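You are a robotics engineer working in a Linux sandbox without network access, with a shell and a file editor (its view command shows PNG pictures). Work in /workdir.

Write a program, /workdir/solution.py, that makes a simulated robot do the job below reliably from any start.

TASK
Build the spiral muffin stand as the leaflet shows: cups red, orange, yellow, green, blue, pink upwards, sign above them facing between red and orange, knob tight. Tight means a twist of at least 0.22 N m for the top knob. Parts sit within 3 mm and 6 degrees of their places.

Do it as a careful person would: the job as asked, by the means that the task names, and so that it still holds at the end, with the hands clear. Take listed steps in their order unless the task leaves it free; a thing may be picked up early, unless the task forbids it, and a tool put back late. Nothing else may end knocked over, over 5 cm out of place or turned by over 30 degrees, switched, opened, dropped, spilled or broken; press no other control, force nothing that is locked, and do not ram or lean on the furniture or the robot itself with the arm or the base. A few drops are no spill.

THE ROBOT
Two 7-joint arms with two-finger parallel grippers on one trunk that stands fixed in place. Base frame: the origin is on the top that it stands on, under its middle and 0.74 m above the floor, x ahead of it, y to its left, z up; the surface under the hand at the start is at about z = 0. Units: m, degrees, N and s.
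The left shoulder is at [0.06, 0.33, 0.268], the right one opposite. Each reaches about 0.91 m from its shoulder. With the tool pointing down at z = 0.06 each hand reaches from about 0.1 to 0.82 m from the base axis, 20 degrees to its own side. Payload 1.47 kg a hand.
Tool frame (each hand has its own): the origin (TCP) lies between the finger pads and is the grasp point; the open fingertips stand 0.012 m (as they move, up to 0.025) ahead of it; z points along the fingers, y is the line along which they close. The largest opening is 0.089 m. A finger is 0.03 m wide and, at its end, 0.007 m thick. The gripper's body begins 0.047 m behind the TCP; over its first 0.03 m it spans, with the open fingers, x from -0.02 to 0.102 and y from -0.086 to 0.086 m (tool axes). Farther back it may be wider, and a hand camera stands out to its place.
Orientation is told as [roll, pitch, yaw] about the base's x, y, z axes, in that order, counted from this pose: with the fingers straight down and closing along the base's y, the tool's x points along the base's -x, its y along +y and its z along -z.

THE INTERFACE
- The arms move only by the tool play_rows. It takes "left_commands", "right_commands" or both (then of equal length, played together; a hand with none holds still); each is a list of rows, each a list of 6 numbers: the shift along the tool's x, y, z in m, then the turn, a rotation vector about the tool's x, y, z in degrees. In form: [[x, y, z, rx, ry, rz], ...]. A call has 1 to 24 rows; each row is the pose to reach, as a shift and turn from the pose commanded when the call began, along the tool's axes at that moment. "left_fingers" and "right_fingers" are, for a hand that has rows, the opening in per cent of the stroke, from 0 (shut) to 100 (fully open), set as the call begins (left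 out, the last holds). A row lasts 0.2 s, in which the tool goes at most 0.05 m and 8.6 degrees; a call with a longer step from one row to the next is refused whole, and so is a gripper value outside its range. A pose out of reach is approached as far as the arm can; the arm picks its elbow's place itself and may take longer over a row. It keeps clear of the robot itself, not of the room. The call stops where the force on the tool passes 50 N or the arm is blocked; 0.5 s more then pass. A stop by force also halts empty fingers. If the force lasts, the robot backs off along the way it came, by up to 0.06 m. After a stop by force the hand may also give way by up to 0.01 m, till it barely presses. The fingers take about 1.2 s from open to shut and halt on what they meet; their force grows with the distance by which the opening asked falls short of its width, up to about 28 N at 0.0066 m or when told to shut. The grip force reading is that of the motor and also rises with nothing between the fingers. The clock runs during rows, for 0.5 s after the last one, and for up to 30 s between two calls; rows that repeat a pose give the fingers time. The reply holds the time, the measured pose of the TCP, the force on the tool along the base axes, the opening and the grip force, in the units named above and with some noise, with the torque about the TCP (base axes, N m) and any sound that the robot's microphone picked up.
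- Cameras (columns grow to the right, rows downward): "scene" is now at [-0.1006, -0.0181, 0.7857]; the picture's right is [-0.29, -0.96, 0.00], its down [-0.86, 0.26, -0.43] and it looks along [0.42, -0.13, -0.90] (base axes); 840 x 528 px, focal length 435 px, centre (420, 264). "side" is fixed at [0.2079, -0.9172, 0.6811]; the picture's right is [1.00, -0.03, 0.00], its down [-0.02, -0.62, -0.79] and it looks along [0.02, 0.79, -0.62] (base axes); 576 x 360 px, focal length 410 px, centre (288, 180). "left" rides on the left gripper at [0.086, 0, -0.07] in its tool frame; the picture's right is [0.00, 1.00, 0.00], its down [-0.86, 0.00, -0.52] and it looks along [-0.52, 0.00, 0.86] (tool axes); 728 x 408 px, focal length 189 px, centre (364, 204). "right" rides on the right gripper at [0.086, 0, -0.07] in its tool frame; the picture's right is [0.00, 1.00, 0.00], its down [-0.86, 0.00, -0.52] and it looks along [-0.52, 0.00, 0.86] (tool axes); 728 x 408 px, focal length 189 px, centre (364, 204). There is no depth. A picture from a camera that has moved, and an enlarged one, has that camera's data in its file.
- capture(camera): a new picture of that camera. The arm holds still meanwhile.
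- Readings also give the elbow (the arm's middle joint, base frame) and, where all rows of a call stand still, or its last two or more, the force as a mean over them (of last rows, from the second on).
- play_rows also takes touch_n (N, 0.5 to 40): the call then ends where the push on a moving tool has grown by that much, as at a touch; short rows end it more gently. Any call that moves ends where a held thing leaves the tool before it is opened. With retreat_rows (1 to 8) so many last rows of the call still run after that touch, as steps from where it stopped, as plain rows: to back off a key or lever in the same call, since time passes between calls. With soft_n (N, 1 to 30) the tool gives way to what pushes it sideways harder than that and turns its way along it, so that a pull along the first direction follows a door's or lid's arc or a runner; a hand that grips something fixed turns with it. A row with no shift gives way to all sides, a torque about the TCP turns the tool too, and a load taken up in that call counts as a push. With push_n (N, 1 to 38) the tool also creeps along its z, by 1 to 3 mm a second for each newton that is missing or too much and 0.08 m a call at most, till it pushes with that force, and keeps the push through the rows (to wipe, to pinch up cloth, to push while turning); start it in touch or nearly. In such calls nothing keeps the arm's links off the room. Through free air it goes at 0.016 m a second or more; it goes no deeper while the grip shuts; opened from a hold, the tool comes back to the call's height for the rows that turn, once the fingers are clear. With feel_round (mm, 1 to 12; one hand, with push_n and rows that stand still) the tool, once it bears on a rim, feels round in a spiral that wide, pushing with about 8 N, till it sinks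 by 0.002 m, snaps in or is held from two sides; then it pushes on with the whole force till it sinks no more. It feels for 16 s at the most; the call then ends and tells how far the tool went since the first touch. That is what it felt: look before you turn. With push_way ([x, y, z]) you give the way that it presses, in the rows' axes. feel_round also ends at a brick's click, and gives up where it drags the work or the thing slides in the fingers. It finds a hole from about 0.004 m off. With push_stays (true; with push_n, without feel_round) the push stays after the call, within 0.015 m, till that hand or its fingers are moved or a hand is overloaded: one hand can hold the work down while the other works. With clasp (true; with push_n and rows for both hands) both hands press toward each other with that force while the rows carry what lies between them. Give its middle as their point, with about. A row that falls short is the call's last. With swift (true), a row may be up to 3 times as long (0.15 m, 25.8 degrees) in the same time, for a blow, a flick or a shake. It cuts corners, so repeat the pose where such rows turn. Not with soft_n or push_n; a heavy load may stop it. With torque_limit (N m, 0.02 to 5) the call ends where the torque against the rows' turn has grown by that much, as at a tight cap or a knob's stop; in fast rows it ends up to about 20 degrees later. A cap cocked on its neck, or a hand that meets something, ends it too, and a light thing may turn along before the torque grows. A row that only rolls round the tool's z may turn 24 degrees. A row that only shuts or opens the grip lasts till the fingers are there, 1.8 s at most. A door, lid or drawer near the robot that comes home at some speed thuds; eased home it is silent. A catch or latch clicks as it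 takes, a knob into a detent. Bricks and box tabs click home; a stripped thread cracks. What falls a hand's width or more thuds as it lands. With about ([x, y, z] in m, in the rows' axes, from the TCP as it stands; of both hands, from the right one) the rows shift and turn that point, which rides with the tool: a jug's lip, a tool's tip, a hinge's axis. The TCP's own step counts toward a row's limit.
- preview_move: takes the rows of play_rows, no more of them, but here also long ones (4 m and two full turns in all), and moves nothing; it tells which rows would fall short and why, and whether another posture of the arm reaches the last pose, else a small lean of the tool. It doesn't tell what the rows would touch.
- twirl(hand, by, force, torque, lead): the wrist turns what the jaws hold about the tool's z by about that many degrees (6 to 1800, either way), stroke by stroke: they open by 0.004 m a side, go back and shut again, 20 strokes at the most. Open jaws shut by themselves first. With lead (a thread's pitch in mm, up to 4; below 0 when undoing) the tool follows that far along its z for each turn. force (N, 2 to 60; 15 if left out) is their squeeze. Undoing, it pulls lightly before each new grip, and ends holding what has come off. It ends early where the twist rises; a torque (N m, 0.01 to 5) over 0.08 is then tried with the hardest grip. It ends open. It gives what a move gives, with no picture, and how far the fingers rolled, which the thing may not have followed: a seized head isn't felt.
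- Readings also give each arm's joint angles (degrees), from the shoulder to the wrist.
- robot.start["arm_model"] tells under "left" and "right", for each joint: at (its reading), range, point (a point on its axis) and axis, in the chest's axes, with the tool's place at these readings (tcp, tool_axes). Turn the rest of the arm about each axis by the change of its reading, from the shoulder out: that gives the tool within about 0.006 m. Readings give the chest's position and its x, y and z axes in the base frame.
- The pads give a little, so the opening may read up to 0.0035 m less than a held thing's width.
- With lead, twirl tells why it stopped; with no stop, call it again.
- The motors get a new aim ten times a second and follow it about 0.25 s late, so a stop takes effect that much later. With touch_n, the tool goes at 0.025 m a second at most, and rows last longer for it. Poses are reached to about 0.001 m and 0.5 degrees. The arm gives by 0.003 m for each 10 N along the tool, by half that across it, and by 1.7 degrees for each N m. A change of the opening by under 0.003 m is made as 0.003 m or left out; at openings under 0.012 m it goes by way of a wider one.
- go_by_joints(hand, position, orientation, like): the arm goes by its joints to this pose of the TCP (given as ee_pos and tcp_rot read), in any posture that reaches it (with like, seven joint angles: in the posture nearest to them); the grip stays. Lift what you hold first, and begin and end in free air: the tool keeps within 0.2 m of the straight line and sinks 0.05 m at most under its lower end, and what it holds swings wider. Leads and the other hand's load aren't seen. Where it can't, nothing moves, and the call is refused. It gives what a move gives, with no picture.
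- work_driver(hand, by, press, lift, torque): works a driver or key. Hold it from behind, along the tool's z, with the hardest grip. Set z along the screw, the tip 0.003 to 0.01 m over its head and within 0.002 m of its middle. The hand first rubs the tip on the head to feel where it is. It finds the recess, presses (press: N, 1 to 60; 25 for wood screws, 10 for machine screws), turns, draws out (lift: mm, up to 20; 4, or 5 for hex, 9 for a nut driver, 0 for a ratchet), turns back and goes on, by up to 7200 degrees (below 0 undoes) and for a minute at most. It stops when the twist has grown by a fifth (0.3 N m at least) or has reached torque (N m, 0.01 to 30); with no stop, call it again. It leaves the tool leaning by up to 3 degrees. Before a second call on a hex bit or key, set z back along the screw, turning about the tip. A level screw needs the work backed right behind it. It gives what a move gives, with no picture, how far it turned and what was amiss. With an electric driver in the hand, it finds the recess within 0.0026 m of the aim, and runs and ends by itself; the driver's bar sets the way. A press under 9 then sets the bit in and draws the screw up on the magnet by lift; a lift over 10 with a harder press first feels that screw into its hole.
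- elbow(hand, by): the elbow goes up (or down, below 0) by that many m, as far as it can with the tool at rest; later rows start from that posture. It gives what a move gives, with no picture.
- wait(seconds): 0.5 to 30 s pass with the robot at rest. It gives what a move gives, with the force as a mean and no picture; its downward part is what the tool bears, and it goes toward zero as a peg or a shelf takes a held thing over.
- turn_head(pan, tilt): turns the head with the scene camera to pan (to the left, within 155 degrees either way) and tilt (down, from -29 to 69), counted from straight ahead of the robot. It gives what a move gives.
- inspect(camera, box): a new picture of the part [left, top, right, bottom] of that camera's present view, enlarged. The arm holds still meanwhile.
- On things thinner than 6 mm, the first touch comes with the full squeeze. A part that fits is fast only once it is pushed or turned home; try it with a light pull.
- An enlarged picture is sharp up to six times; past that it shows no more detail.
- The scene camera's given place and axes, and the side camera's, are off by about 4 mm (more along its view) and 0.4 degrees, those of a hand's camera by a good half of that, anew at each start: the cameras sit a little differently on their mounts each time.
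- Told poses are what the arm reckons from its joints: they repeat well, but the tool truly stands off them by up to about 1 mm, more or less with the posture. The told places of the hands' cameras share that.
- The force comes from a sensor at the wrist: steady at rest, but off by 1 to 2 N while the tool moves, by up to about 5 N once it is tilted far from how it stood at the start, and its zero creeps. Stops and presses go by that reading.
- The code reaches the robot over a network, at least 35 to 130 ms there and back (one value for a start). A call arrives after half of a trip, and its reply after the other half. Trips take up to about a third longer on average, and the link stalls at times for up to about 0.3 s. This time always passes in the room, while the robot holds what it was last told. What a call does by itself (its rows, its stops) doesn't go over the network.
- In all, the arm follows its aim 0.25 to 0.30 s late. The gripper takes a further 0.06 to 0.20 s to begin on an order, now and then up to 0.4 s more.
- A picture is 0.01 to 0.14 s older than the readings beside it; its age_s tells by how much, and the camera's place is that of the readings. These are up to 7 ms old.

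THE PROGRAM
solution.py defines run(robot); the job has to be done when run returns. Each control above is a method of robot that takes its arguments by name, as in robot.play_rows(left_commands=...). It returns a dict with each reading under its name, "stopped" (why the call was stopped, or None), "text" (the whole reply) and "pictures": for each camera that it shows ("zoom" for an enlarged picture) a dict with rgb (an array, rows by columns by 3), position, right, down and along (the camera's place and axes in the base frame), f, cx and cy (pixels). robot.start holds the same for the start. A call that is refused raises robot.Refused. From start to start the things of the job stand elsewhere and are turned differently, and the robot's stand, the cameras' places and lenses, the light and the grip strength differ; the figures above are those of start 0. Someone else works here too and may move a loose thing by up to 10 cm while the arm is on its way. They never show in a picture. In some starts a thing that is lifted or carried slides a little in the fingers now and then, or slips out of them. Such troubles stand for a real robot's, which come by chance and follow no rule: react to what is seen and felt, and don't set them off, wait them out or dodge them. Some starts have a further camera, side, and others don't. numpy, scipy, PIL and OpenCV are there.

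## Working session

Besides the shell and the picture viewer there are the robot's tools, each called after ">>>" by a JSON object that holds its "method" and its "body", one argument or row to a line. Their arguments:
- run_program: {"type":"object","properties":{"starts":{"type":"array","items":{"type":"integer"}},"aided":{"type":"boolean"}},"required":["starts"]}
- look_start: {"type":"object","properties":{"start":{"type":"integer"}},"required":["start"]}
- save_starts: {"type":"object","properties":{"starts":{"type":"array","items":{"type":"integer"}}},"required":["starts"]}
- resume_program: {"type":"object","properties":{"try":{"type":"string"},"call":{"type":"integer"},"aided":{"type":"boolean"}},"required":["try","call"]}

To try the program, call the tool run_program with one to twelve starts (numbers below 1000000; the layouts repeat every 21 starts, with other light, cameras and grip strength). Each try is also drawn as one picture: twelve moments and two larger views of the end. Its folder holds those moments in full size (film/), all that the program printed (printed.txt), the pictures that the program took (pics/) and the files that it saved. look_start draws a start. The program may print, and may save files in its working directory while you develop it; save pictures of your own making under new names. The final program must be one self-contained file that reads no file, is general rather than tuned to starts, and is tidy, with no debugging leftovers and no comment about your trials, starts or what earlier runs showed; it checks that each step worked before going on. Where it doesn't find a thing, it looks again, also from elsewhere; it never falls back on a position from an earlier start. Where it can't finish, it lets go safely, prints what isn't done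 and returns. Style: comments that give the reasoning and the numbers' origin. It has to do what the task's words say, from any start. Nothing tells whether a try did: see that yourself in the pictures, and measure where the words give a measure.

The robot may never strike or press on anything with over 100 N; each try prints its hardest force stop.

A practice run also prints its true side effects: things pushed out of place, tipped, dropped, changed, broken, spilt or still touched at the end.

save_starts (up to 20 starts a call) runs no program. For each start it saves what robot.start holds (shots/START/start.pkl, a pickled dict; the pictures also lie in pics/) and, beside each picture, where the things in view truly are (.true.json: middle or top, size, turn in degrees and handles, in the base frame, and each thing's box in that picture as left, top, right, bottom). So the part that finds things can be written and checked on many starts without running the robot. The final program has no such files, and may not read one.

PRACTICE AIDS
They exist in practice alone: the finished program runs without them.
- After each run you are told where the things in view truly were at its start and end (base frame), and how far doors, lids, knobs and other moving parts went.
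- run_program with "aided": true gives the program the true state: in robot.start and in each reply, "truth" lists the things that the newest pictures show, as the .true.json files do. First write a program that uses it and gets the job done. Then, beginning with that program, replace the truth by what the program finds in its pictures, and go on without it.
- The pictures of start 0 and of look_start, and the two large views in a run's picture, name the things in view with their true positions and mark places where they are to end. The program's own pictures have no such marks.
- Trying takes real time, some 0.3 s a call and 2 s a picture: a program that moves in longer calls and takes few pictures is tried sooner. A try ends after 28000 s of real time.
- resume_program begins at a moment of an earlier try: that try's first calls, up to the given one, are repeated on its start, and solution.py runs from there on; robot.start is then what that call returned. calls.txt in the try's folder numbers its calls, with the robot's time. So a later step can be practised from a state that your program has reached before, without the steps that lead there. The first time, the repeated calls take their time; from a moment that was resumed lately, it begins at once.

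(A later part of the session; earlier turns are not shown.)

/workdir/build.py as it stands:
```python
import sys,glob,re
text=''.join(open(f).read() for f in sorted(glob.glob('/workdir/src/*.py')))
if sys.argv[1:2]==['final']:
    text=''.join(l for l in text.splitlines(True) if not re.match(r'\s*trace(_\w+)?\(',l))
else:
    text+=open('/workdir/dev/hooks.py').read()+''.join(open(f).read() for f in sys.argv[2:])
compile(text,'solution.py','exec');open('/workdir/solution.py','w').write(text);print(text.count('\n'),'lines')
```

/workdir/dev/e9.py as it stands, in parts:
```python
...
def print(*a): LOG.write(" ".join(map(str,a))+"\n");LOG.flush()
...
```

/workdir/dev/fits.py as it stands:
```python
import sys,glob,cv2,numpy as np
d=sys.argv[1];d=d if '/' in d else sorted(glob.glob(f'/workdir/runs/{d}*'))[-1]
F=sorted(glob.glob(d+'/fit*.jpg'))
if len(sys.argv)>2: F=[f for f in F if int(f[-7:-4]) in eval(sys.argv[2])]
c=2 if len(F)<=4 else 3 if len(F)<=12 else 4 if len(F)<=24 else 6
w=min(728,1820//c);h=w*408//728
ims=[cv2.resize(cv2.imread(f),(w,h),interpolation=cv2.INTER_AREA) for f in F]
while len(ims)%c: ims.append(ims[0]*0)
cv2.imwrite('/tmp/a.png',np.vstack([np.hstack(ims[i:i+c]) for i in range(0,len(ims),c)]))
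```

```bash
cd /workdir; cut -c1-260 runs/037_start11/log.txt | grep -vE "route|swing off|spiral" | tail -n +14; cat /tmp/p1a.txt | tail -4
```

```text
 155.5 #112 gripped 0.03 28.2 [0.5 0.1 0.7] off [0.14 0.24 -0.42 mm 0.16 -0.00 -0.11]
 170.2 #122 LAID arm <520.0 -400.0 0.0 y120.0 l0.0>
 197.7 #141 stock 3 views; missing [] errors [] fallen [('arm', 1, '<520.6 -404.5 0.0 y122.6 l0.0>'), ('arm', 0, '<555.0 -241.7 0.0 y-2.1 l0.0>')]
 197.7 #141 PLAN arm right 1.66 <520.6 -404.5 0.0 y122.6 l0.0> grasp [0.788 -0 -0.6157]
 233.0 #147 locate arm <519.8 -403.8 0.0 y122.7 l0.0> 0.6056 moved [1.04 0.29 0.00 mm 0.00 0.00 0.11] 
 234.8 #149 locate arm <519.9 -403.7 0.0 y122.6 l0.0> 0.6066 moved [0.08 -0.11 0.00 mm 0.00 0.00 -0.03] 
 239.3 #151 gripped 0.03 27.8 [0.2 0 0.4] off [0.58 0.56 -0.18 mm -0.22 0.20 -0.22]
 253.6 #160   run 0.01136 [0.2 -0.1 0.4] [0.08 0 0.02] touch
 285.0 #183 stock 3 views; missing [] errors [] fallen [('arm', 0, '<554.8 -241.5 0.0 y-2.1 l0.0>')]
 285.0 #183 PLAN arm right 1.095 <554.8 -241.5 0.0 y-2.1 l0.0> grasp [-0.0349 0 -0.9994]
 321.4 #190 locate arm <555.5 -241.6 0.0 y-1.9 l0.0> 0.6708 moved [0.70 -0.09 0.00 mm 0.00 0.00 0.20] 
 323.2 #192 locate arm <555.3 -241.6 0.0 y-1.9 l0.0> 0.709 moved [-0.17 -0.02 0.00 mm 0.00 0.00 -0.04] 
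 327.7 #194 gripped 0.03 28 [0.1 -0.4 0] off [-0.21 1.02 0.57 mm -0.31 -0.00 0.17]
 336.8 #201   run 0.01246 [-0.1 0.2 1.5] [0.1 -0.06 0.06] touch
 367.6 #222 stock 3 views; missing [] errors [] fallen []
 367.6 #222 PLAN thick collar left 1.346 <423.0 115.9 0.0 y-0.1 l0.0> grasp [0 0.6157 -0.788]
 412.0 #233 locate thick collar <422.9 115.5 0.0 y-8.5 l0.0> 0.9668 moved [-0.11 -0.38 0.00 mm 0.00 0.00 -8.39] 
 414.5 #235 locate thick collar <422.6 115.2 0.0 y-6.5 l0.0> 0.9612 moved [-0.31 -0.32 0.00 mm 0.00 0.00 2.04] 
 418.9 #237 gripped 0.036 26.6 [-0.1 -0.4 0.3] off [-0.52 -0.42 0.08 mm 0.09 -0.10 0.24]
 424.1 #244 TROUBLE enough
 433.4 #251   run 9.939e-05 [0.2 -0.2 1.4] [-0.01 0.01 -0.02] touch
 443.6 #258 END real 613 s
 443.6 #258 watch here min/med 0.5295 0.5892 gain max 0.009593
13 thiL3 armR2 armL1 armR2 armL2 armR2 armL3 redL1 oraR1 yelR1 greR1 bluL2 pinR1 sigL1 thiL2 knoL2 90s
15 thiL2 armL2 armR2 armL2 armR2 armL2 armL2 redL1 oraL2 yelL1 greL2 bluL2 pinL1 sigL1 thiL2 knoL2 93s
17 thiL2 armR2 armR1 armL2 armR2 armR2 armL3 redL1 oraR2 yelL1 greR2 bluL2 pinR1 sigR2 [thiR2] thiR1 knoL1 117s
19 thiR2 armR1 armR2 armL2 armR2 armR2 armR3 redR2 oraR1 yelR1 greR1 bluR2 pinR1 sigL2 thiR1 knoL2 128s
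```

```bash
cd /workdir; python build.py dev; cat > dev/rep.sh <<'E'
for d in /workdir/runs/$1*; do echo == $(basename $d) $(cat $d/printed.txt | cut -c1-150); grep -E "TROUBLE|END|STOP|Traceback|SOUND|roomier" $d/log.txt | grep -v "rose to the torque" | cut -c1-150 | head -${2:-14}; done
E
```

```text
2132 lines
```

>>> {"method": "run_program", "body": {
  "starts": [32,34,36,38,40,24,26,37,43,54,46,49]
}}

```text
start 32: the program ran to its end; ended at 1578 s after 1015 calls; force stops 0; side effects: none; picture: runs/038_start32/film.png
truly, at the start (base frame, m): stand foot middle [0.303, -0.075, 0.122], turned -90.0 degrees; thick collar middle [0.422, 0.115, 0.009], turned 172.0 degrees; stand arm middle [0.053, 0.127, 0.013], turned 66.0 degrees; red muffin cup middle [0.281, -0.311, 0.014], turned -107.0 degrees; stand arm middle [0.127, -0.151, 0.013], turned -72.0 degrees; orange muffin cup middle [0.443, 0.241, 0.014], turned -18.0 degrees; stand arm middle [0.219, 0.098, 0.013], turned 154.0 degrees; yellow muffin cup middle [0.323, -0.423, 0.014], turned -92.0 degrees; stand arm middle [0.471, -0.157, 0.013], turned -92.0 degrees; green muffin cup middle [0.157, 0.207, 0.014], turned -96.0 degrees; stand arm middle [0.136, -0.514, 0.013], turned -164.0 degrees; blue muffin cup middle [0.177, -0.378, 0.014], turned -95.0 degrees; stand arm middle [0.264, -0.223, 0.013], turned 174.0 degrees; pink muffin cup middle [0.336, 0.211, 0.014], turned -90.0 degrees; name sign middle [0.46, -0.278, 0.013], turned -111.0 degrees; thin collar middle [0.489, 0.144, 0.004], turned 51.0 degrees
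truly, at the end (base frame, m): stand foot middle [0.303, -0.074, 0.122], turned -90.0 degrees; thick collar middle [0.304, -0.074, 0.031], turned 150.0 degrees; stand arm middle [0.339, -0.053, 0.079], turned 31.0 degrees; red muffin cup middle [0.377, -0.115, 0.061], turned -121.0 degrees; stand arm middle [0.304, -0.116, 0.182], turned -90.0 degrees; orange muffin cup middle [0.376, -0.03, 0.087], turned 84.0 degrees; stand arm middle [0.302, -0.033, 0.105], turned 91.0 degrees; yellow muffin cup middle [0.301, 0.01, 0.113], turned -13.0 degrees; stand arm middle [0.339, -0.094, 0.053], turned -29.0 degrees; green muffin cup middle [0.229, -0.033, 0.138], turned 56.0 degrees; stand arm middle [0.267, -0.095, 0.156], turned -150.0 degrees; blue muffin cup middle [0.23, -0.117, 0.164], turned 71.0 degrees; stand arm middle [0.267, -0.055, 0.13], turned 151.0 degrees; pink muffin cup middle [0.303, -0.159, 0.19], turned -104.0 degrees; name sign middle [0.305, -0.074, 0.208], turned 90.0 degrees; thin collar middle [0.304, -0.074, 0.224], turned 30.0 degrees
The muffin stand is built.

start 34: the program ran to its end; ended at 1368 s after 897 calls; force stops 0; side effects: none; picture: runs/038_start34/film.png
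truly, at the start (base frame, m): stand foot middle [0.285, -0.043, 0.122], turned -83.0 degrees; thick collar middle [0.115, -0.102, 0.009], turned -44.0 degrees; stand arm middle [0.418, 0.023, 0.013], turned 88.0 degrees; red muffin cup middle [0.305, -0.363, 0.014], turned -97.0 degrees; stand arm middle [0.173, 0.125, 0.013], turned 78.0 degrees; orange muffin cup middle [0.476, 0.144, 0.014], turned -75.0 degrees; stand arm middle [0.366, 0.139, 0.013], turned -2.0 degrees; yellow muffin cup middle [0.457, -0.292, 0.014], turned -108.0 degrees; stand arm middle [0.029, -0.144, 0.013], turned 63.0 degrees; green muffin cup middle [0.205, 0.274, 0.014], turned -103.0 degrees; stand arm middle [0.491, -0.004, 0.013], turned -88.0 degrees; blue muffin cup middle [0.201, -0.338, 0.014], turned -86.0 degrees; stand arm middle [0.188, -0.221, 0.013], turned -93.0 degrees; pink muffin cup middle [0.39, 0.22, 0.014], turned -77.0 degrees; name sign middle [0.32, -0.218, 0.013], turned -56.0 degrees; thin collar middle [0.365, 0.325, 0.004], turned -108.0 degrees
truly, at the end (base frame, m): stand foot middle [0.285, -0.043, 0.122], turned -83.0 degrees; thick collar middle [0.285, -0.043, 0.031], turned 38.0 degrees; stand arm middle [0.29, -0.084, 0.182], turned -83.0 degrees; red muffin cup middle [0.363, -0.075, 0.061], turned 105.0 degrees; stand arm middle [0.324, -0.059, 0.053], turned -22.0 degrees; orange muffin cup middle [0.352, 0.009, 0.087], turned 172.0 degrees; stand arm middle [0.318, -0.018, 0.079], turned 38.0 degrees; yellow muffin cup middle [0.273, 0.041, 0.113], turned -38.0 degrees; stand arm middle [0.252, -0.068, 0.156], turned -144.0 degrees; green muffin cup middle [0.207, -0.011, 0.138], turned -165.0 degrees; stand arm middle [0.279, -0.002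, 0.105], turned 98.0 degrees; blue muffin cup middle [0.217, -0.093, 0.164], turned 25.0 degrees; stand arm middle [0.247, -0.027, 0.13], turned 157.0 degrees; pink muffin cup middle [0.295, -0.128, 0.19], turned -114.0 degrees; name sign middle [0.287, -0.042, 0.208], turned 97.0 degrees; thin collar middle [0.286, -0.043, 0.224], turned -144.0 degrees
The muffin stand is built.

start 36: the program ran to its end; ended at 1569 s after 995 calls; force stops 0; side effects: none; picture: runs/038_start36/film.png
truly, at the start (base frame, m): stand foot middle [0.29, 0.1, 0.122], turned -90.0 degrees; thick collar middle [0.251, 0.302, 0.009], turned -71.0 degrees; stand arm middle [0.112, 0.509, 0.013], turned 92.0 degrees; red muffin cup middle [0.308, -0.192, 0.014], turned -82.0 degrees; stand arm middle [0.374, 0.276, 0.013], turned 106.0 degrees; orange muffin cup middle [0.463, 0.417, 0.014], turned -165.0 degrees; stand arm middle [0.455, 0.293, 0.013], turned 108.0 degrees; yellow muffin cup middle [0.466, -0.196, 0.014], turned -57.0 degrees; stand arm middle [0.186, -0.068, 0.013], turned -135.0 degrees; green muffin cup middle [0.19, 0.432, 0.014], turned -87.0 degrees; stand arm middle [0.163, 0.225, 0.013], turned 180.0 degrees; blue muffin cup middle [0.179, -0.214, 0.014], turned -92.0 degrees; stand arm middle [0.507, -0.08, 0.013], turned 52.0 degrees; pink muffin cup middle [0.328, 0.391, 0.014], turned -101.0 degrees; name sign middle [0.399, -0.066, 0.013], turned -147.0 degrees; thin collar middle [0.294, 0.482, 0.004], turned -54.0 degrees
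truly, at the end (base frame, m): stand foot middle [0.289, 0.1, 0.122], turned -91.0 degrees; thick collar middle [0.289, 0.1, 0.031], turned -91.0 degrees; stand arm middle [0.254, 0.122, 0.182], turned 148.0 degrees; red muffin cup middle [0.215, 0.059, 0.061], turned 124.0 degrees; stand arm middle [0.324, 0.079, 0.104], turned -31.0 degrees; orange muffin cup middle [0.287, 0.016, 0.087], turned -151.0 degrees; stand arm middle [0.29, 0.142, 0.156], turned 88.0 degrees; yellow muffin cup middle [0.361, 0.056, 0.113], turned -42.0 degrees; stand arm middle [0.253, 0.08, 0.053], turned -151.0 degrees; green muffin cup middle [0.364, 0.14, 0.138], turned 166.0 degrees; stand arm middle [0.325, 0.12, 0.13], turned 28.0 degrees; blue muffin cup middle [0.292, 0.185, 0.164], turned -78.0 degrees; stand arm middle [0.288, 0.059, 0.079], turned -91.0 degrees; pink muffin cup middle [0.217, 0.145, 0.19], turned -145.0 degrees; name sign middle [0.288, 0.099, 0.208], turned -33.0 degrees; thin collar middle [0.289, 0.1, 0.224], turned -90.0 degrees
The muffin stand is built.

start 38: the program ran to its end; ended at 1290 s after 849 calls; force stops 0; side effects: none; picture: runs/038_start38/film.png
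truly, at the start (base frame, m): stand foot middle [0.29, -0.05, 0.122], turned -90.0 degrees; thick collar middle [0.111, -0.032, 0.009], turned 71.0 degrees; stand arm middle [0.181, 0.119, 0.013], turned 34.0 degrees; red muffin cup middle [0.3, -0.334, 0.014], turned -84.0 degrees; stand arm middle [0.445, 0.047, 0.013], turned 122.0 degrees; orange muffin cup middle [0.452, 0.296, 0.014], turned -44.0 degrees; stand arm middle [0.324, 0.116, 0.013], turned -44.0 degrees; yellow muffin cup middle [0.405, -0.248, 0.014], turned -97.0 degrees; stand arm middle [0.162, -0.211, 0.013], turned 124.0 degrees; green muffin cup middle [0.119, 0.223, 0.014], turned -67.0 degrees; stand arm middle [0.312, -0.216, 0.013], turned 89.0 degrees; blue muffin cup middle [0.193, -0.335, 0.014], turned -123.0 degrees; stand arm middle [0.327, -0.432, 0.013], turned 174.0 degrees; pink muffin cup middle [0.336, 0.281, 0.014], turned -119.0 degrees; name sign middle [0.489, -0.196, 0.013], turned -83.0 degrees; thin collar middle [0.498, -0.084, 0.004], turned -129.0 degrees
truly, at the end (base frame, m): stand foot middle [0.29, -0.05, 0.122], turned -90.0 degrees; thick collar middle [0.29, -0.05, 0.031], turned 30.0 degrees; stand arm middle [0.326, -0.071, 0.053], turned -30.0 degrees; red muffin cup middle [0.363, -0.093, 0.061], turned -159.0 degrees; stand arm middle [0.326, -0.03, 0.079], turned 30.0 degrees; orange muffin cup middle [0.363, -0.008, 0.087], turned 121.0 degrees; stand arm middle [0.29, -0.009, 0.105], turned 90.0 degrees; yellow muffin cup middle [0.29, 0.034, 0.113], turned -81.0 degrees; stand arm middle [0.254, -0.03, 0.13], turned 150.0 degrees; green muffin cup middle [0.217, -0.008, 0.138], turned 114.0 degrees; stand arm middle [0.29, -0.092, 0.182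], turned -90.0 degrees; blue muffin cup middle [0.216, -0.093, 0.164], turned 41.0 degrees; stand arm middle [0.254, -0.071, 0.156], turned -150.0 degrees; pink muffin cup middle [0.29, -0.135, 0.19], turned -119.0 degrees; name sign middle [0.292, -0.05, 0.208], turned 90.0 degrees; thin collar middle [0.29, -0.05, 0.225], turned -91.0 degrees
The muffin stand is built.

start 40: the program ran to its end; ended at 1315 s after 815 calls; force stops 0; side effects: none; picture: runs/038_start40/film.png
truly, at the start (base frame, m): stand foot middle [0.268, -0.116, 0.122], turned -81.0 degrees; thick collar middle [0.39, 0.262, 0.009], turned 81.0 degrees; stand arm middle [0.196, 0.086, 0.013], turned -84.0 degrees; red muffin cup middle [0.3, -0.389, 0.014], turned -82.0 degrees; stand arm middle [0.079, 0.027, 0.013], turned -93.0 degrees; orange muffin cup middle [0.403, 0.052, 0.014], turned -71.0 degrees; stand arm middle [0.289, 0.067, 0.013], turned 60.0 degrees; yellow muffin cup middle [0.386, -0.43, 0.014], turned -103.0 degrees; stand arm middle [0.265, -0.276, 0.013], turned -38.0 degrees; green muffin cup middle [0.214, 0.197, 0.014], turned -83.0 degrees; stand arm middle [0.095, -0.164, 0.013], turned 143.0 degrees; blue muffin cup middle [0.184, -0.382, 0.014], turned -80.0 degrees; stand arm middle [0.483, -0.38, 0.013], turned -115.0 degrees; pink muffin cup middle [0.394, 0.144, 0.014], turned -104.0 degrees; name sign middle [0.36, -0.276, 0.013], turned -102.0 degrees; thin collar middle [0.417, -0.035, 0.004], turned 78.0 degrees
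truly, at the end (base frame, m): stand foot middle [0.268, -0.116, 0.122], turned -81.0 degrees; thick collar middle [0.268, -0.116, 0.031], turned 98.0 degrees; stand arm middle [0.261, -0.076, 0.105], turned 99.0 degrees; red muffin cup middle [0.348, -0.147, 0.061], turned -103.0 degrees; stand arm middle [0.275, -0.157, 0.182], turned -81.0 degrees; orange muffin cup middle [0.333, -0.063, 0.087], turned -137.0 degrees; stand arm middle [0.3, -0.09, 0.079], turned 39.0 degrees; yellow muffin cup middle [0.255, -0.033, 0.113], turned -17.0 degrees; stand arm middle [0.236, -0.143, 0.156], turned -141.0 degrees; green muffin cup middle [0.189, -0.086, 0.138], turned 1.0 degrees; stand arm middle [0.229, -0.102, 0.13], turned 159.0 degrees; blue muffin cup middle [0.202, -0.17, 0.164], turned -99.0 degrees; stand arm middle [0.307, -0.131, 0.053], turned -21.0 degrees; pink muffin cup middle [0.282, -0.2, 0.19], turned -157.0 degrees; name sign middle [0.27, -0.116, 0.208], turned 99.0 degrees; thin collar middle [0.269, -0.116, 0.224], turned 39.0 degrees
The muffin stand is built.

start 24: the program ran to its end; ended at 1382 s after 873 calls; force stops 0; side effects: none; picture: runs/038_start24/film.png
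truly, at the start (base frame, m): stand foot middle [0.325, 0.221, 0.122], turned 5.0 degrees; thick collar middle [0.463, -0.052, 0.009], turned 99.0 degrees; stand arm middle [0.15, 0.287, 0.013], turned 89.0 degrees; red muffin cup middle [0.304, -0.202, 0.014], turned -104.0 degrees; stand arm middle [0.154, 0.051, 0.013], turned 3.0 degrees; orange muffin cup middle [0.402, 0.361, 0.014], turned -75.0 degrees; stand arm middle [0.46, 0.119, 0.013], turned -75.0 degrees; yellow muffin cup middle [0.419, -0.217, 0.014], turned -96.0 degrees; stand arm middle [0.283, -0.08, 0.013], turned -33.0 degrees; green muffin cup middle [0.154, 0.429, 0.014], turned -89.0 degrees; stand arm middle [0.192, -0.269, 0.013], turned -166.0 degrees; blue muffin cup middle [0.13, -0.094, 0.014], turned -121.0 degrees; stand arm middle [0.292, 0.056, 0.013], turned -43.0 degrees; pink muffin cup middle [0.241, 0.376, 0.014], turned -59.0 degrees; name sign middle [0.376, -0.076, 0.013], turned 100.0 degrees; thin collar middle [0.144, 0.194, 0.004], turned -45.0 degrees
truly, at the end (base frame, m): stand foot middle [0.325, 0.221, 0.122], turned 5.0 degrees; thick collar middle [0.325, 0.221, 0.031], turned 65.0 degrees; stand arm middle [0.342, 0.259, 0.13], turned 65.0 degrees; red muffin cup middle [0.289, 0.145, 0.061], turned 140.0 degrees; stand arm middle [0.301, 0.255, 0.156], turned 125.0 degrees; orange muffin cup middle [0.374, 0.152, 0.087], turned -176.0 degrees; stand arm middle [0.284, 0.218, 0.182], turned -175.0 degrees; yellow muffin cup middle [0.41, 0.229, 0.113], turned -31.0 degrees; stand arm middle [0.349, 0.187, 0.079], turned -55.0 degrees; green muffin cup middle [0.361, 0.298, 0.138], turned -84.0 degrees; stand arm middle [0.366, 0.225, 0.104], turned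 5.0 degrees; blue muffin cup middle [0.276, 0.29, 0.164], turned -41.0 degrees; stand arm middle [0.308, 0.184, 0.053], turned -115.0 degrees; pink muffin cup middle [0.241, 0.213, 0.19], turned 140.0 degrees; name sign middle [0.326, 0.22, 0.207], turned 5.0 degrees; thin collar middle [0.326, 0.221, 0.224], turned 5.0 degrees
The muffin stand is built.

start 26: the program ran to its end; ended at 1420 s after 925 calls; force stops 0; side effects: none; picture: runs/038_start26/film.png
truly, at the start (base frame, m): stand foot middle [0.261, -0.014, 0.122], turned -93.0 degrees; thick collar middle [0.052, 0.131, 0.009], turned -134.0 degrees; stand arm middle [0.039, 0.233, 0.013], turned -179.0 degrees; red muffin cup middle [0.195, -0.189, 0.014], turned -123.0 degrees; stand arm middle [0.146, 0.157, 0.013], turned 75.0 degrees; orange muffin cup middle [0.421, 0.346, 0.014], turned 179.0 degrees; stand arm middle [0.338, 0.181, 0.013], turned 108.0 degrees; yellow muffin cup middle [0.496, -0.167, 0.014], turned 156.0 degrees; stand arm middle [0.536, -0.047, 0.013], turned 73.0 degrees; green muffin cup middle [0.233, 0.313, 0.014], turned -89.0 degrees; stand arm middle [0.121, -0.187, 0.013], turned 88.0 degrees; blue muffin cup middle [0.183, -0.296, 0.014], turned -96.0 degrees; stand arm middle [0.425, 0.048, 0.013], turned -34.0 degrees; pink muffin cup middle [0.33, 0.288, 0.014], turned -101.0 degrees; name sign middle [0.365, -0.165, 0.013], turned -101.0 degrees; thin collar middle [0.44, 0.224, 0.004], turned -101.0 degrees
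truly, at the end (base frame, m): stand foot middle [0.26, -0.014, 0.122], turned -94.0 degrees; thick collar middle [0.261, -0.014, 0.031], turned -34.0 degrees; stand arm middle [0.258, -0.055, 0.182], turned -94.0 degrees; red muffin cup middle [0.331, -0.061, 0.061], turned -111.0 degrees; stand arm middle [0.297, 0.005, 0.079], turned 26.0 degrees; orange muffin cup middle [0.336, 0.024, 0.087], turned -64.0 degrees; stand arm middle [0.263, 0.028, 0.104], turned 87.0 degrees; yellow muffin cup middle [0.265, 0.071, 0.113], turned -142.0 degrees; stand arm middle [0.226, 0.009, 0.13], turned 147.0 degrees; green muffin cup middle [0.189, 0.033, 0.138], turned -63.0 degrees; stand arm middle [0.223, -0.032, 0.156], turned -154.0 degrees; blue muffin cup middle [0.184, -0.051, 0.164], turned 95.0 degrees; stand arm middle [0.295, -0.037, 0.053], turned -34.0 degrees; pink muffin cup middle [0.255, -0.098, 0.19], turned -117.0 degrees; name sign middle [0.262, -0.014, 0.208], turned 86.0 degrees; thin collar middle [0.261, -0.013, 0.224], turned -94.0 degrees
The muffin stand is built.

start 37: the program ran to its end; ended at 1431 s after 925 calls; force stops 0; side effects: none; picture: runs/038_start37/film.png
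truly, at the start (base frame, m): stand foot middle [0.24, -0.221, 0.122], turned 87.0 degrees; thick collar middle [0.21, 0.032, 0.009], turned 96.0 degrees; stand arm middle [0.162, -0.064, 0.013], turned -132.0 degrees; red muffin cup middle [0.312, -0.506, 0.014], turned -77.0 degrees; stand arm middle [0.287, -0.051, 0.013], turned 63.0 degrees; orange muffin cup middle [0.472, 0.059, 0.014], turned 6.0 degrees; stand arm middle [0.383, -0.079, 0.013], turned 85.0 degrees; yellow muffin cup middle [0.472, -0.355, 0.014], turned -53.0 degrees; stand arm middle [0.494, -0.259, 0.013], turned -24.0 degrees; green muffin cup middle [0.12, 0.075, 0.014], turned 107.0 degrees; stand arm middle [0.111, -0.465, 0.013], turned -176.0 degrees; blue muffin cup middle [0.227, -0.521, 0.014], turned -102.0 degrees; stand arm middle [0.254, -0.384, 0.013], turned -156.0 degrees; pink muffin cup middle [0.282, 0.159, 0.014], turned 69.0 degrees; name sign middle [0.364, -0.395, 0.013], turned -71.0 degrees; thin collar middle [0.455, -0.106, 0.004], turned -23.0 degrees
truly, at the end (base frame, m): stand foot middle [0.303, -0.26, 0.122], turned 83.0 degrees; thick collar middle [0.303, -0.261, 0.031], turned 143.0 degrees; stand arm middle [0.336, -0.285, 0.079], turned -37.0 degrees; red muffin cup middle [0.293, -0.344, 0.061], turned -114.0 degrees; stand arm middle [0.341, -0.244, 0.105], turned 23.0 degrees; orange muffin cup middle [0.37, -0.311, 0.087], turned 179.0 degrees; stand arm middle [0.27, -0.235, 0.156], turned 143.0 degrees; yellow muffin cup middle [0.381, -0.227, 0.113], turned -15.0 degrees; stand arm middle [0.308, -0.219, 0.13], turned 83.0 degrees; green muffin cup middle [0.313, -0.176, 0.138], turned 151.0 degrees; stand arm middle [0.265, -0.277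, 0.182], turned -157.0 degrees; blue muffin cup middle [0.235, -0.209, 0.164], turned -3.0 degrees; stand arm middle [0.298, -0.301, 0.053], turned -97.0 degrees; pink muffin cup middle [0.225, -0.293, 0.19], turned -74.0 degrees; name sign middle [0.304, -0.262, 0.208], turned 23.0 degrees; thin collar middle [0.303, -0.26, 0.224], turned -37.0 degrees
The muffin stand is built.

start 43: the program ran to its end; ended at 1497 s after 925 calls; force stops 0; side effects: none; picture: runs/038_start43/film.png
truly, at the start (base frame, m): stand foot middle [0.207, 0.255, 0.122], turned -89.0 degrees; thick collar middle [0.41, 0.411, 0.009], turned -94.0 degrees; stand arm middle [0.086, 0.437, 0.013], turned -168.0 degrees; red muffin cup middle [0.258, -0.02, 0.014], turned -79.0 degrees; stand arm middle [0.032, 0.184, 0.013], turned -134.0 degrees; orange muffin cup middle [0.383, 0.537, 0.014], turned -88.0 degrees; stand arm middle [0.333, 0.339, 0.013], turned 81.0 degrees; yellow muffin cup middle [0.356, -0.044, 0.014], turned -83.0 degrees; stand arm middle [0.318, -0.125, 0.013], turned -166.0 degrees; green muffin cup middle [0.109, 0.544, 0.014], turned -96.0 degrees; stand arm middle [0.447, 0.034, 0.013], turned -60.0 degrees; blue muffin cup middle [0.086, 0.065, 0.014], turned -102.0 degrees; stand arm middle [0.205, 0.073, 0.013], turned -163.0 degrees; pink muffin cup middle [0.284, 0.486, 0.014], turned -109.0 degrees; name sign middle [0.376, 0.171, 0.013], turned -132.0 degrees; thin collar middle [0.395, 0.296, 0.004], turned 159.0 degrees
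truly, at the end (base frame, m): stand foot middle [0.233, 0.238, 0.122], turned -115.0 degrees; thick collar middle [0.233, 0.239, 0.031], turned 66.0 degrees; stand arm middle [0.25, 0.276, 0.13], turned 65.0 degrees; red muffin cup middle [0.199, 0.161, 0.061], turned -134.0 degrees; stand arm middle [0.21, 0.272, 0.156], turned 125.0 degrees; orange muffin cup middle [0.283, 0.17, 0.087], turned 68.0 degrees; stand arm middle [0.192, 0.235, 0.182], turned -175.0 degrees; yellow muffin cup middle [0.318, 0.247, 0.113], turned -63.0 degrees; stand arm middle [0.275, 0.243, 0.104], turned 5.0 degrees; green muffin cup middle [0.269, 0.316, 0.138], turned -150.0 degrees; stand arm middle [0.216, 0.201, 0.053], turned -114.0 degrees; blue muffin cup middle [0.185, 0.308, 0.164], turned -142.0 degrees; stand arm middle [0.257, 0.205, 0.079], turned -54.0 degrees; pink muffin cup middle [0.149, 0.231, 0.19], turned 180.0 degrees; name sign middle [0.234, 0.237, 0.208], turned 4.0 degrees; thin collar middle [0.234, 0.238, 0.224], turned 125.0 degrees
The muffin stand is built.

start 54: the program ran to its end; ended at 1296 s after 827 calls; force stops 0; side effects: none; picture: runs/038_start54/film.png
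truly, at the start (base frame, m): stand foot middle [0.146, 0.014, 0.122], turned 90.0 degrees; thick collar middle [0.286, 0.105, 0.009], turned 99.0 degrees; stand arm middle [0.21, 0.189, 0.013], turned 110.0 degrees; red muffin cup middle [0.315, -0.341, 0.014], turned -25.0 degrees; stand arm middle [0.063, 0.213, 0.013], turned -151.0 degrees; orange muffin cup middle [0.403, 0.345, 0.014], turned 56.0 degrees; stand arm middle [0.434, 0.189, 0.013], turned 97.0 degrees; yellow muffin cup middle [0.528, -0.224, 0.014], turned -91.0 degrees; stand arm middle [0.185, -0.397, 0.013], turned 139.0 degrees; green muffin cup middle [0.314, 0.189, 0.014], turned -91.0 degrees; stand arm middle [0.272, -0.17, 0.013], turned -118.0 degrees; blue muffin cup middle [0.169, -0.197, 0.014], turned -66.0 degrees; stand arm middle [0.29, -0.006, 0.013], turned 60.0 degrees; pink muffin cup middle [0.276, 0.311, 0.014], turned -65.0 degrees; name sign middle [0.467, -0.087, 0.013], turned -86.0 degrees; thin collar middle [0.461, -0.174, 0.004], turned 162.0 degrees
truly, at the end (base frame, m): stand foot middle [0.146, 0.014, 0.122], turned 90.0 degrees; thick collar middle [0.146, 0.014, 0.031], turned 150.0 degrees; stand arm middle [0.146, 0.056, 0.13], turned 89.0 degrees; red muffin cup middle [0.145, -0.07, 0.061], turned -118.0 degrees; stand arm middle [0.11, 0.035, 0.156], turned 149.0 degrees; orange muffin cup middle [0.219, -0.028, 0.087], turned 114.0 degrees; stand arm middle [0.182, 0.035, 0.105], turned 29.0 degrees; yellow muffin cup middle [0.22, 0.056, 0.113], turned -15.0 degrees; stand arm middle [0.11, -0.006, 0.182], turned -151.0 degrees; green muffin cup middle [0.147, 0.099, 0.138], turned -92.0 degrees; stand arm middle [0.146, -0.027, 0.053],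 turned -90.0 degrees; blue muffin cup middle [0.073, 0.057, 0.164], turned -66.0 degrees; stand arm middle [0.182, -0.007, 0.079], turned -31.0 degrees; pink muffin cup middle [0.072, -0.028, 0.19], turned -67.0 degrees; name sign middle [0.147, 0.013, 0.208], turned 29.0 degrees; thin collar middle [0.147, 0.014, 0.224], turned 149.0 degrees
The muffin stand is built.

start 46: the program ran to its end; ended at 1524 s after 1076 calls; force stops 0; side effects: none; picture: runs/038_start46/film.png
truly, at the start (base frame, m): stand foot middle [0.287, 0.136, 0.122], turned -88.0 degrees; thick collar middle [0.192, 0.287, 0.009], turned -58.0 degrees; stand arm middle [0.127, -0.001, 0.013], turned 110.0 degrees; red muffin cup middle [0.303, -0.205, 0.014], turned -101.0 degrees; stand arm middle [0.457, 0.253, 0.013], turned 98.0 degrees; orange muffin cup middle [0.452, 0.419, 0.014], turned 89.0 degrees; stand arm middle [0.45, 0.109, 0.013], turned -20.0 degrees; yellow muffin cup middle [0.527, -0.187, 0.014], turned 62.0 degrees; stand arm middle [0.225, -0.078, 0.013], turned -50.0 degrees; green muffin cup middle [0.281, 0.281, 0.014], turned -54.0 degrees; stand arm middle [0.145, -0.205, 0.013], turned -108.0 degrees; blue muffin cup middle [0.223, -0.193, 0.014], turned -90.0 degrees; stand arm middle [0.091, 0.175, 0.013], turned 24.0 degrees; pink muffin cup middle [0.367, 0.414, 0.014], turned -72.0 degrees; name sign middle [0.506, -0.068, 0.013], turned -134.0 degrees; thin collar middle [0.435, 0.025, 0.004], turned -117.0 degrees
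truly, at the end (base frame, m): stand foot middle [0.285, 0.136, 0.122], turned -91.0 degrees; thick collar middle [0.285, 0.136, 0.031], turned 146.0 degrees; stand arm middle [0.321, 0.156, 0.13], turned 30.0 degrees; red muffin cup middle [0.211, 0.094, 0.061], turned 124.0 degrees; stand arm middle [0.249, 0.157, 0.181], turned 149.0 degrees; orange muffin cup middle [0.283, 0.05, 0.087], turned -51.0 degrees; stand arm middle [0.284, 0.094, 0.079], turned -91.0 degrees; yellow muffin cup middle [0.366, 0.016, 0.014], turned -133.0 degrees; stand arm middle [0.248, 0.116, 0.053], turned -151.0 degrees; green muffin cup middle [0.358, 0.178, 0.138], turned -69.0 degrees; stand arm middle [0.32, 0.114, 0.104], turned -31.0 degrees; blue muffin cup middle [0.285, 0.221, 0.162], turned -47.0 degrees; stand arm middle [0.285, 0.177, 0.155], turned 90.0 degrees; pink muffin cup middle [0.211, 0.179, 0.188], turned -115.0 degrees; name sign middle [0.284, 0.134, 0.208], turned -31.0 degrees; thin collar middle [0.285, 0.136, 0.225], turned -91.0 degrees
Gave up: the knob is not where it was seen. Not done: knob.

start 49: the program ran to its end; ended at 1209 s after 814 calls; force stops 0; side effects: none; picture: runs/038_start49/film.png
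truly, at the start (base frame, m): stand foot middle [0.29, 0.2, 0.122], turned -90.0 degrees; thick collar middle [0.482, 0.161, 0.009], turned -81.0 degrees; stand arm middle [0.134, 0.427, 0.013], turned 175.0 degrees; red muffin cup middle [0.307, -0.145, 0.014], turned -90.0 degrees; stand arm middle [0.178, 0.334, 0.013], turned -164.0 degrees; orange muffin cup middle [0.43, 0.486, 0.014], turned -52.0 degrees; stand arm middle [0.443, 0.254, 0.013], turned -58.0 degrees; yellow muffin cup middle [0.413, -0.021, 0.014], turned -108.0 degrees; stand arm middle [0.113, 0.207, 0.013], turned 78.0 degrees; green muffin cup middle [0.154, 0.501, 0.014], turned -101.0 degrees; stand arm middle [0.176, 0.022, 0.013], turned -55.0 degrees; blue muffin cup middle [0.091, -0.085, 0.014], turned -99.0 degrees; stand arm middle [0.286, 0.03, 0.013], turned -80.0 degrees; pink muffin cup middle [0.332, 0.461, 0.014], turned -76.0 degrees; name sign middle [0.533, 0.083, 0.013], turned 40.0 degrees; thin collar middle [0.339, 0.585, 0.004], turned 25.0 degrees
truly, at the end (base frame, m): stand foot middle [0.29, 0.2, 0.122], turned -90.0 degrees; thick collar middle [0.29, 0.2, 0.031], turned 30.0 degrees; stand arm middle [0.254, 0.179, 0.182], turned -150.0 degrees; red muffin cup middle [0.29, 0.115, 0.061], turned 14.0 degrees; stand arm middle [0.29, 0.159, 0.053], turned -90.0 degrees; orange muffin cup middle [0.363, 0.158, 0.087], turned -127.0 degrees; stand arm middle [0.254, 0.221, 0.156], turned 150.0 degrees; yellow muffin cup middle [0.363, 0.242, 0.113], turned -44.0 degrees; stand arm middle [0.29, 0.241, 0.13], turned 90.0 degrees; green muffin cup middle [0.29, 0.285, 0.138], turned -161.0 degrees; stand arm middle [0.326, 0.221, 0.104], turned 30.0 degrees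; blue muffin cup middle [0.217, 0.242, 0.164], turned -70.0 degrees; stand arm middle [0.326, 0.179, 0.079], turned -30.0 degrees; pink muffin cup middle [0.216, 0.157, 0.19], turned 148.0 degrees; name sign middle [0.291, 0.199, 0.207], turned 30.0 degrees; thin collar middle [0.29, 0.2, 0.224], turned -30.0 degrees
The muffin stand is built.
```

```bash
cd /workdir; sh dev/rep.sh 038
```

```text
== 038_start24 The muffin stand is built.
1381.4 #873 END real 2441 s
== 038_start26 The muffin stand is built.
 513.1 #368 TROUBLE the arm does not go onto the post
 960.7 #689 TROUBLE the pink cup is not where it was seen
1419.7 #925 END real 2404 s
== 038_start32 The muffin stand is built.
 191.7 #136    STOP play_rows stopped in row 4 (right hand): the held thing left the tool; the commanded pose is now the measured one
 191.7 #136 TROUBLE the arm slipped out of the fingers
 618.9 #408 TROUBLE the arm is not seen in the fingers as it was gripped
1063.8 #732 TROUBLE the left hand can't get down to its place
1577.5 #1015 END real 2764 s
== 038_start34 The muffin stand is built.
 221.0 #167 TROUBLE the arm does not go onto the post
1367.8 #897 END real 2398 s
== 038_start36 The muffin stand is built.
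 116.0 #86 TROUBLE the thick collar is not where it was seen
 511.9 #353    STOP go_by_joints stopped (left hand): the held thing left the tool; the commanded pose is now the measured one
 511.9 #353 TROUBLE the left arm was stopped on its way: stopped (left hand): the held thing left the tool; the commanded pose is now the measured one
 552.4 #374 TROUBLE the fingers did not close on the arm
 681.2 #452    STOP go_by_joints stopped (right hand): the held thing left the tool; the commanded pose is now the measured one
 681.2 #452 TROUBLE the right arm was stopped on its way: stopped (right hand): the held thing left the tool; the commanded pose is now the measured o
1569.5 #995 END real 3459 s
== 038_start37 The muffin stand is built.
  23.9 #24 TROUBLE the stand has been moved
 294.9 #207 TROUBLE the arm has missed the post
1430.7 #925 END real 2433 s
== 038_start38 The muffin stand is built.
 321.8 #227 TROUBLE the arm is not where it was seen
1289.6 #849 END real 2310 s
== 038_start40 The muffin stand is built.
1315.0 #815 END real 2295 s
== 038_start43 The muffin stand is built.
  67.3 #64 roomier 0.03363 0.07869 0.02049 0.01153 <233.3 239.3 0.0 y-114.5 l0.0>
1496.6 #925 END real 2630 s
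== 038_start46 Gave up: the knob is not where it was seen. Not done: knob.
 793.0 #556 TROUBLE the orange cup does not go onto its peg
1283.6 #917    STOP twirl the grip shut on nothing
1290.6 #920    STOP twirl the jaws are shut, and hold nothing
1309.3 #923    STOP twirl the grip shut on nothing
1314.5 #926    STOP twirl the grip shut on nothing
1319.4 #929    STOP twirl the grip shut on nothing
1337.5 #932    STOP twirl the grip shut on nothing
1340.3 #934 TROUBLE the knob does not get tight
1380.4 #966 TROUBLE the knob is not where it was seen
1414.9 #992 TROUBLE the knob is not where it was seen
1449.3 #1018 TROUBLE the knob is not where it was seen
1484.0 #1044 TROUBLE the knob is not where it was seen
1516.7 #1070 TROUBLE the knob is not where it was seen
1524.1 #1076 END real 2674 s
== 038_start49 The muffin stand is built.
1209.4 #814 END real 2177 s
== 038_start54 The muffin stand is built.
 508.8 #332 TROUBLE the arm is not where it was seen
1296.2 #827 END real 2643 s
```

```bash
cd /workdir; grep -vE "route|swing off" runs/038_start46/log.txt | awk '/ cup (red|orange)/{f=1} f' | grep -v "  feel" | cut -c1-200 | head -75; ls runs/038_start46/fit*.jpg | wc -l; python - <<'E'
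import pickle,glob
for f in sorted(glob.glob('runs/038_start46/fit*.pkl'))[-32:]:
    D=pickle.load(open(f,'rb'));print(f[-7:-4],D['tag'],end='; ')
E
```

```text
1135.2 #800 cup red cup [0.06 0.40 2.63 mm 0.00 0.00 0.00] 0.9444 1
1135.2 #801 cup orange cup [-0.67 0.68 2.31 mm 0.00 0.00 0.00] 0.9444 0.9872
1135.2 #802 cup yellow cup [-0.86 -1.07 1.74 mm 0.00 0.00 0.00] 0.9333 0.9873
1135.2 #803 cup green cup [-0.48 0.97 -0.27 mm 0.00 0.00 0.00] 0.9222 0.9959
1135.2 #804 cup blue cup [-0.44 -0.30 -0.81 mm 0.00 0.00 0.00] 0.9444 0.967
1135.2 #805 cup pink cup [-0.33 -0.65 -0.44 mm 0.00 0.00 0.00] 0.9444 0.8732
1135.2 #805 PLAN sign left 1.074 <507.5 -68.6 0.0 y136.4 l0.0> grasp [0 0 -1]
1142.6 #811 locate sign <507.6 -69.2 0.0 y136.2 l0.0> 0.9239 moved [-0.52 0.36 0.00 mm 0.00 0.00 -0.15] 
1144.8 #813 locate sign <507.5 -69.5 0.0 y136.3 l0.0> 0.8892 moved [-0.04 0.26 0.00 mm 0.00 0.00 0.05] 
1150.0 #815 gripped 0.0328 27.6 [0 -0.6 0.5] off [0.63 -0.79 -0.30 mm 0.10 -0.00 -0.04]
1156.3 #822 in hand sign [0.39 0.11 -0.74 mm -0.03 0.07 -0.18] 0.794 0.0328 
1159.1 #824 in hand sign [0.18 -0.22 -0.59 mm -0.04 0.06 -0.16] 0.7967 0.0328 
1159.1 #824 line up sign [2.74 1.14 0.12 mm 0.00 0.00 -0.05] 0.835 0.8933
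1164.5 #827   run 0.2278 [-0.2 0 0] [0.11 0.03 -0.02] 
1171.2 #833   run 0.1995 [-0.1 0.2 -0.2] [0.09 0.02 -0.02] 
1181.1 #843 seat sign [-0.41 -0.07 -0.59 mm 0.00 0.14 -0.22] 0.8333 
1182.7 #844 PLAN thin collar right 1.108 <434.6 25.4 0.0 y-0.0 l0.0> grasp [0 0 -1]
1199.0 #856 locate thin collar <436.0 26.5 0.0 y-176.8 l0.0> 0.6702 moved [-1.40 -1.18 0.00 mm 0.00 0.00 3.22] 
1201.7 #858 locate thin collar <436.4 26.6 0.0 y-176.6 l0.0> 0.5445 moved [-0.34 -0.02 0.00 mm 0.00 0.00 0.24] 
1206.5 #860 gripped 0.03 27.5 [0.5 0.3 -0.5] off [0.01 -1.13 -0.04 mm 0.30 -0.00 -0.36]
1215.0 #870 in hand thin collar [0.55 -0.55 -0.53 mm -0.00 0.19 0.00] 0.8681 0.03 
1217.8 #872 in hand thin collar [0.53 0.14 -0.39 mm 0.00 0.17 0.00] 0.8207 0.03 
1217.8 #872 line up thin collar [-2.54 -0.79 -1.07 mm 0.00 0.00 0.08] 0.8134 0.7966
1223.0 #875   run 0.2285 [0.1 0.2 0.1] [-0.01 0.04 0.02] 
1231.9 #884 seat thin collar [0.29 0.03 -1.10 mm 0.00 0.41 -0.04] 0.7158 
1233.2 #885 PLAN knob right 2.424 <317.9 -4.6 0.0 y0.0 l0.0> grasp [0 0 -1]
1239.7 #893 locate knob <317.0 -5.6 0.0 y-150.0 l0.0> 0.812 moved [1.29 0.30 0.00 mm 0.00 0.00 0.00] 
1241.7 #895 locate knob <317.0 -5.5 0.0 y-150.0 l0.0> 0.6496 moved [-0.10 -0.06 0.00 mm 0.00 0.00 0.00] 
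1246.3 #897 gripped 0.0332 27.9 [-0.1 -0.5 -0.7] off [0.38 -0.16 -0.21 mm 0.20 0.20 -0.40]
1253.6 #905 in hand knob [-0.10 -0.39 -7.78 mm -0.00 -25.99 -0.00] 0.6137 0.0332 
1256.1 #907 in hand knob [0.01 -0.25 0.07 mm -0.00 -0.01 -0.00] 0.5326 0.0332 
1256.1 #907 line up knob [0.25 0.40 0.14 mm 0.00 0.00 0.03] 0.8522 0.7268
1261.1 #911   run 0.2413 [0.1 0 0.1] [-0.02 0.03 -0.03] 
1266.2 #916 knob touches <286.6 137.3 239.7 y-149.3 l0.1>
1283.6 #917    STOP twirl the grip shut on nothing
1283.6 #917 twirl the grip shut on nothing [0.2838 0.1399 0.2753] 0
1290.6 #920    STOP twirl the jaws are shut, and hold nothing
1290.6 #920 twirl the jaws are shut, and hold nothing [0.2821 0.1402 0.2728] 0
1309.3 #923    STOP twirl the grip shut on nothing
1309.3 #923 twirl the grip shut on nothing [0.2854 0.1412 0.2709] 10
1314.5 #926    STOP twirl the grip shut on nothing
1314.5 #926 twirl the grip shut on nothing [0.2818 0.1417 0.2695] 0
1319.4 #929    STOP twirl the grip shut on nothing
1319.4 #929 twirl the grip shut on nothing [0.2816 0.1418 0.2696] 0
1337.5 #932    STOP twirl the grip shut on nothing
1337.5 #932 twirl the grip shut on nothing [0.2847 0.1438 0.2678] 10
1340.3 #934 TROUBLE the knob does not get tight
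1366.8 #955 stock 2 views; missing [] errors [] fallen []
1366.8 #955 PLAN knob left 1.5 <417.0 -216.4 0.0 y0.0 l0.0> grasp [0 0 -1]
1380.4 #966 locate knob <421.3 -222.3 0.0 y-180.0 l0.0> 0.3451 moved [-4.25 5.92 0.00 mm 0.00 0.00 0.00] 
1380.4 #966 TROUBLE the knob is not where it was seen
1400.3 #981 stock 2 views; missing [] errors [] fallen []
1400.3 #981 PLAN knob left 1.5 <417.3 -216.2 0.0 y0.0 l0.0> grasp [0 0 -1]
1414.9 #992 locate knob <421.1 -222.5 0.0 y-180.0 l0.0> 0.3652 moved [-3.79 6.30 0.00 mm 0.00 0.00 0.00] 
1414.9 #992 TROUBLE the knob is not where it was seen
1434.0 #1007 stock 2 views; missing [] errors [] fallen []
1434.0 #1007 PLAN knob left 1.5 <417.3 -216.3 0.0 y0.0 l0.0> grasp [0 0 -1]
1449.3 #1018 locate knob <421.1 -222.3 0.0 y-180.0 l0.0> 0.3628 moved [-3.74 6.05 0.00 mm 0.00 0.00 0.00] 
1449.3 #1018 TROUBLE the knob is not where it was seen
1468.2 #1033 stock 2 views; missing [] errors [] fallen []
1468.2 #1033 PLAN knob left 1.5 <417.3 -216.5 0.0 y0.0 l0.0> grasp [0 0 -1]
1484.0 #1044 locate knob <420.9 -222.0 0.0 y-180.0 l0.0> 0.3246 moved [-3.60 5.50 0.00 mm 0.00 0.00 0.00] 
1484.0 #1044 TROUBLE the knob is not where it was seen
1502.3 #1059 stock 2 views; missing [] errors [] fallen []
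1502.3 #1059 PLAN knob left 1.5 <417.3 -216.3 0.0 y0.0 l0.0> grasp [0 0 -1]
1516.7 #1070 locate knob <421.2 -222.4 0.0 y-180.0 l0.0> 0.3628 moved [-3.81 6.15 0.00 mm 0.00 0.00 0.00] 
1516.7 #1070 TROUBLE the knob is not where it was seen
1524.1 #1076 END real 2674 s
1524.1 #1076 watch here min/med 0.5085 0.6202 gain max 0.03631
161
116 held pink cup; 117 held pink cup; 119 line up pink cup; 120 seat pink cup; 121 cup; 122 cup; 123 cup; 124 cup; 125 cup; 126 cup; 127 locate sign; 128 locate sign; 129 held sign; 130 held sign; 132 line up sign; 133 seat sign; 134 locate thin collar; 135 locate thin collar; 136 held thin collar; 137 held thin collar; 139 line up thin collar; 140 seat thin collar; 141 locate knob; 142 locate knob; 143 held knob; 144 held knob; 146 line up knob; 149 locate knob; 152 locate knob; 155 locate knob; 158 locate knob; 161 locate knob; 
```

```bash
cd /workdir; python dev/fits.py 038_start46 "[142,143,144,146,147,149]"
```

```text
(no output)
```

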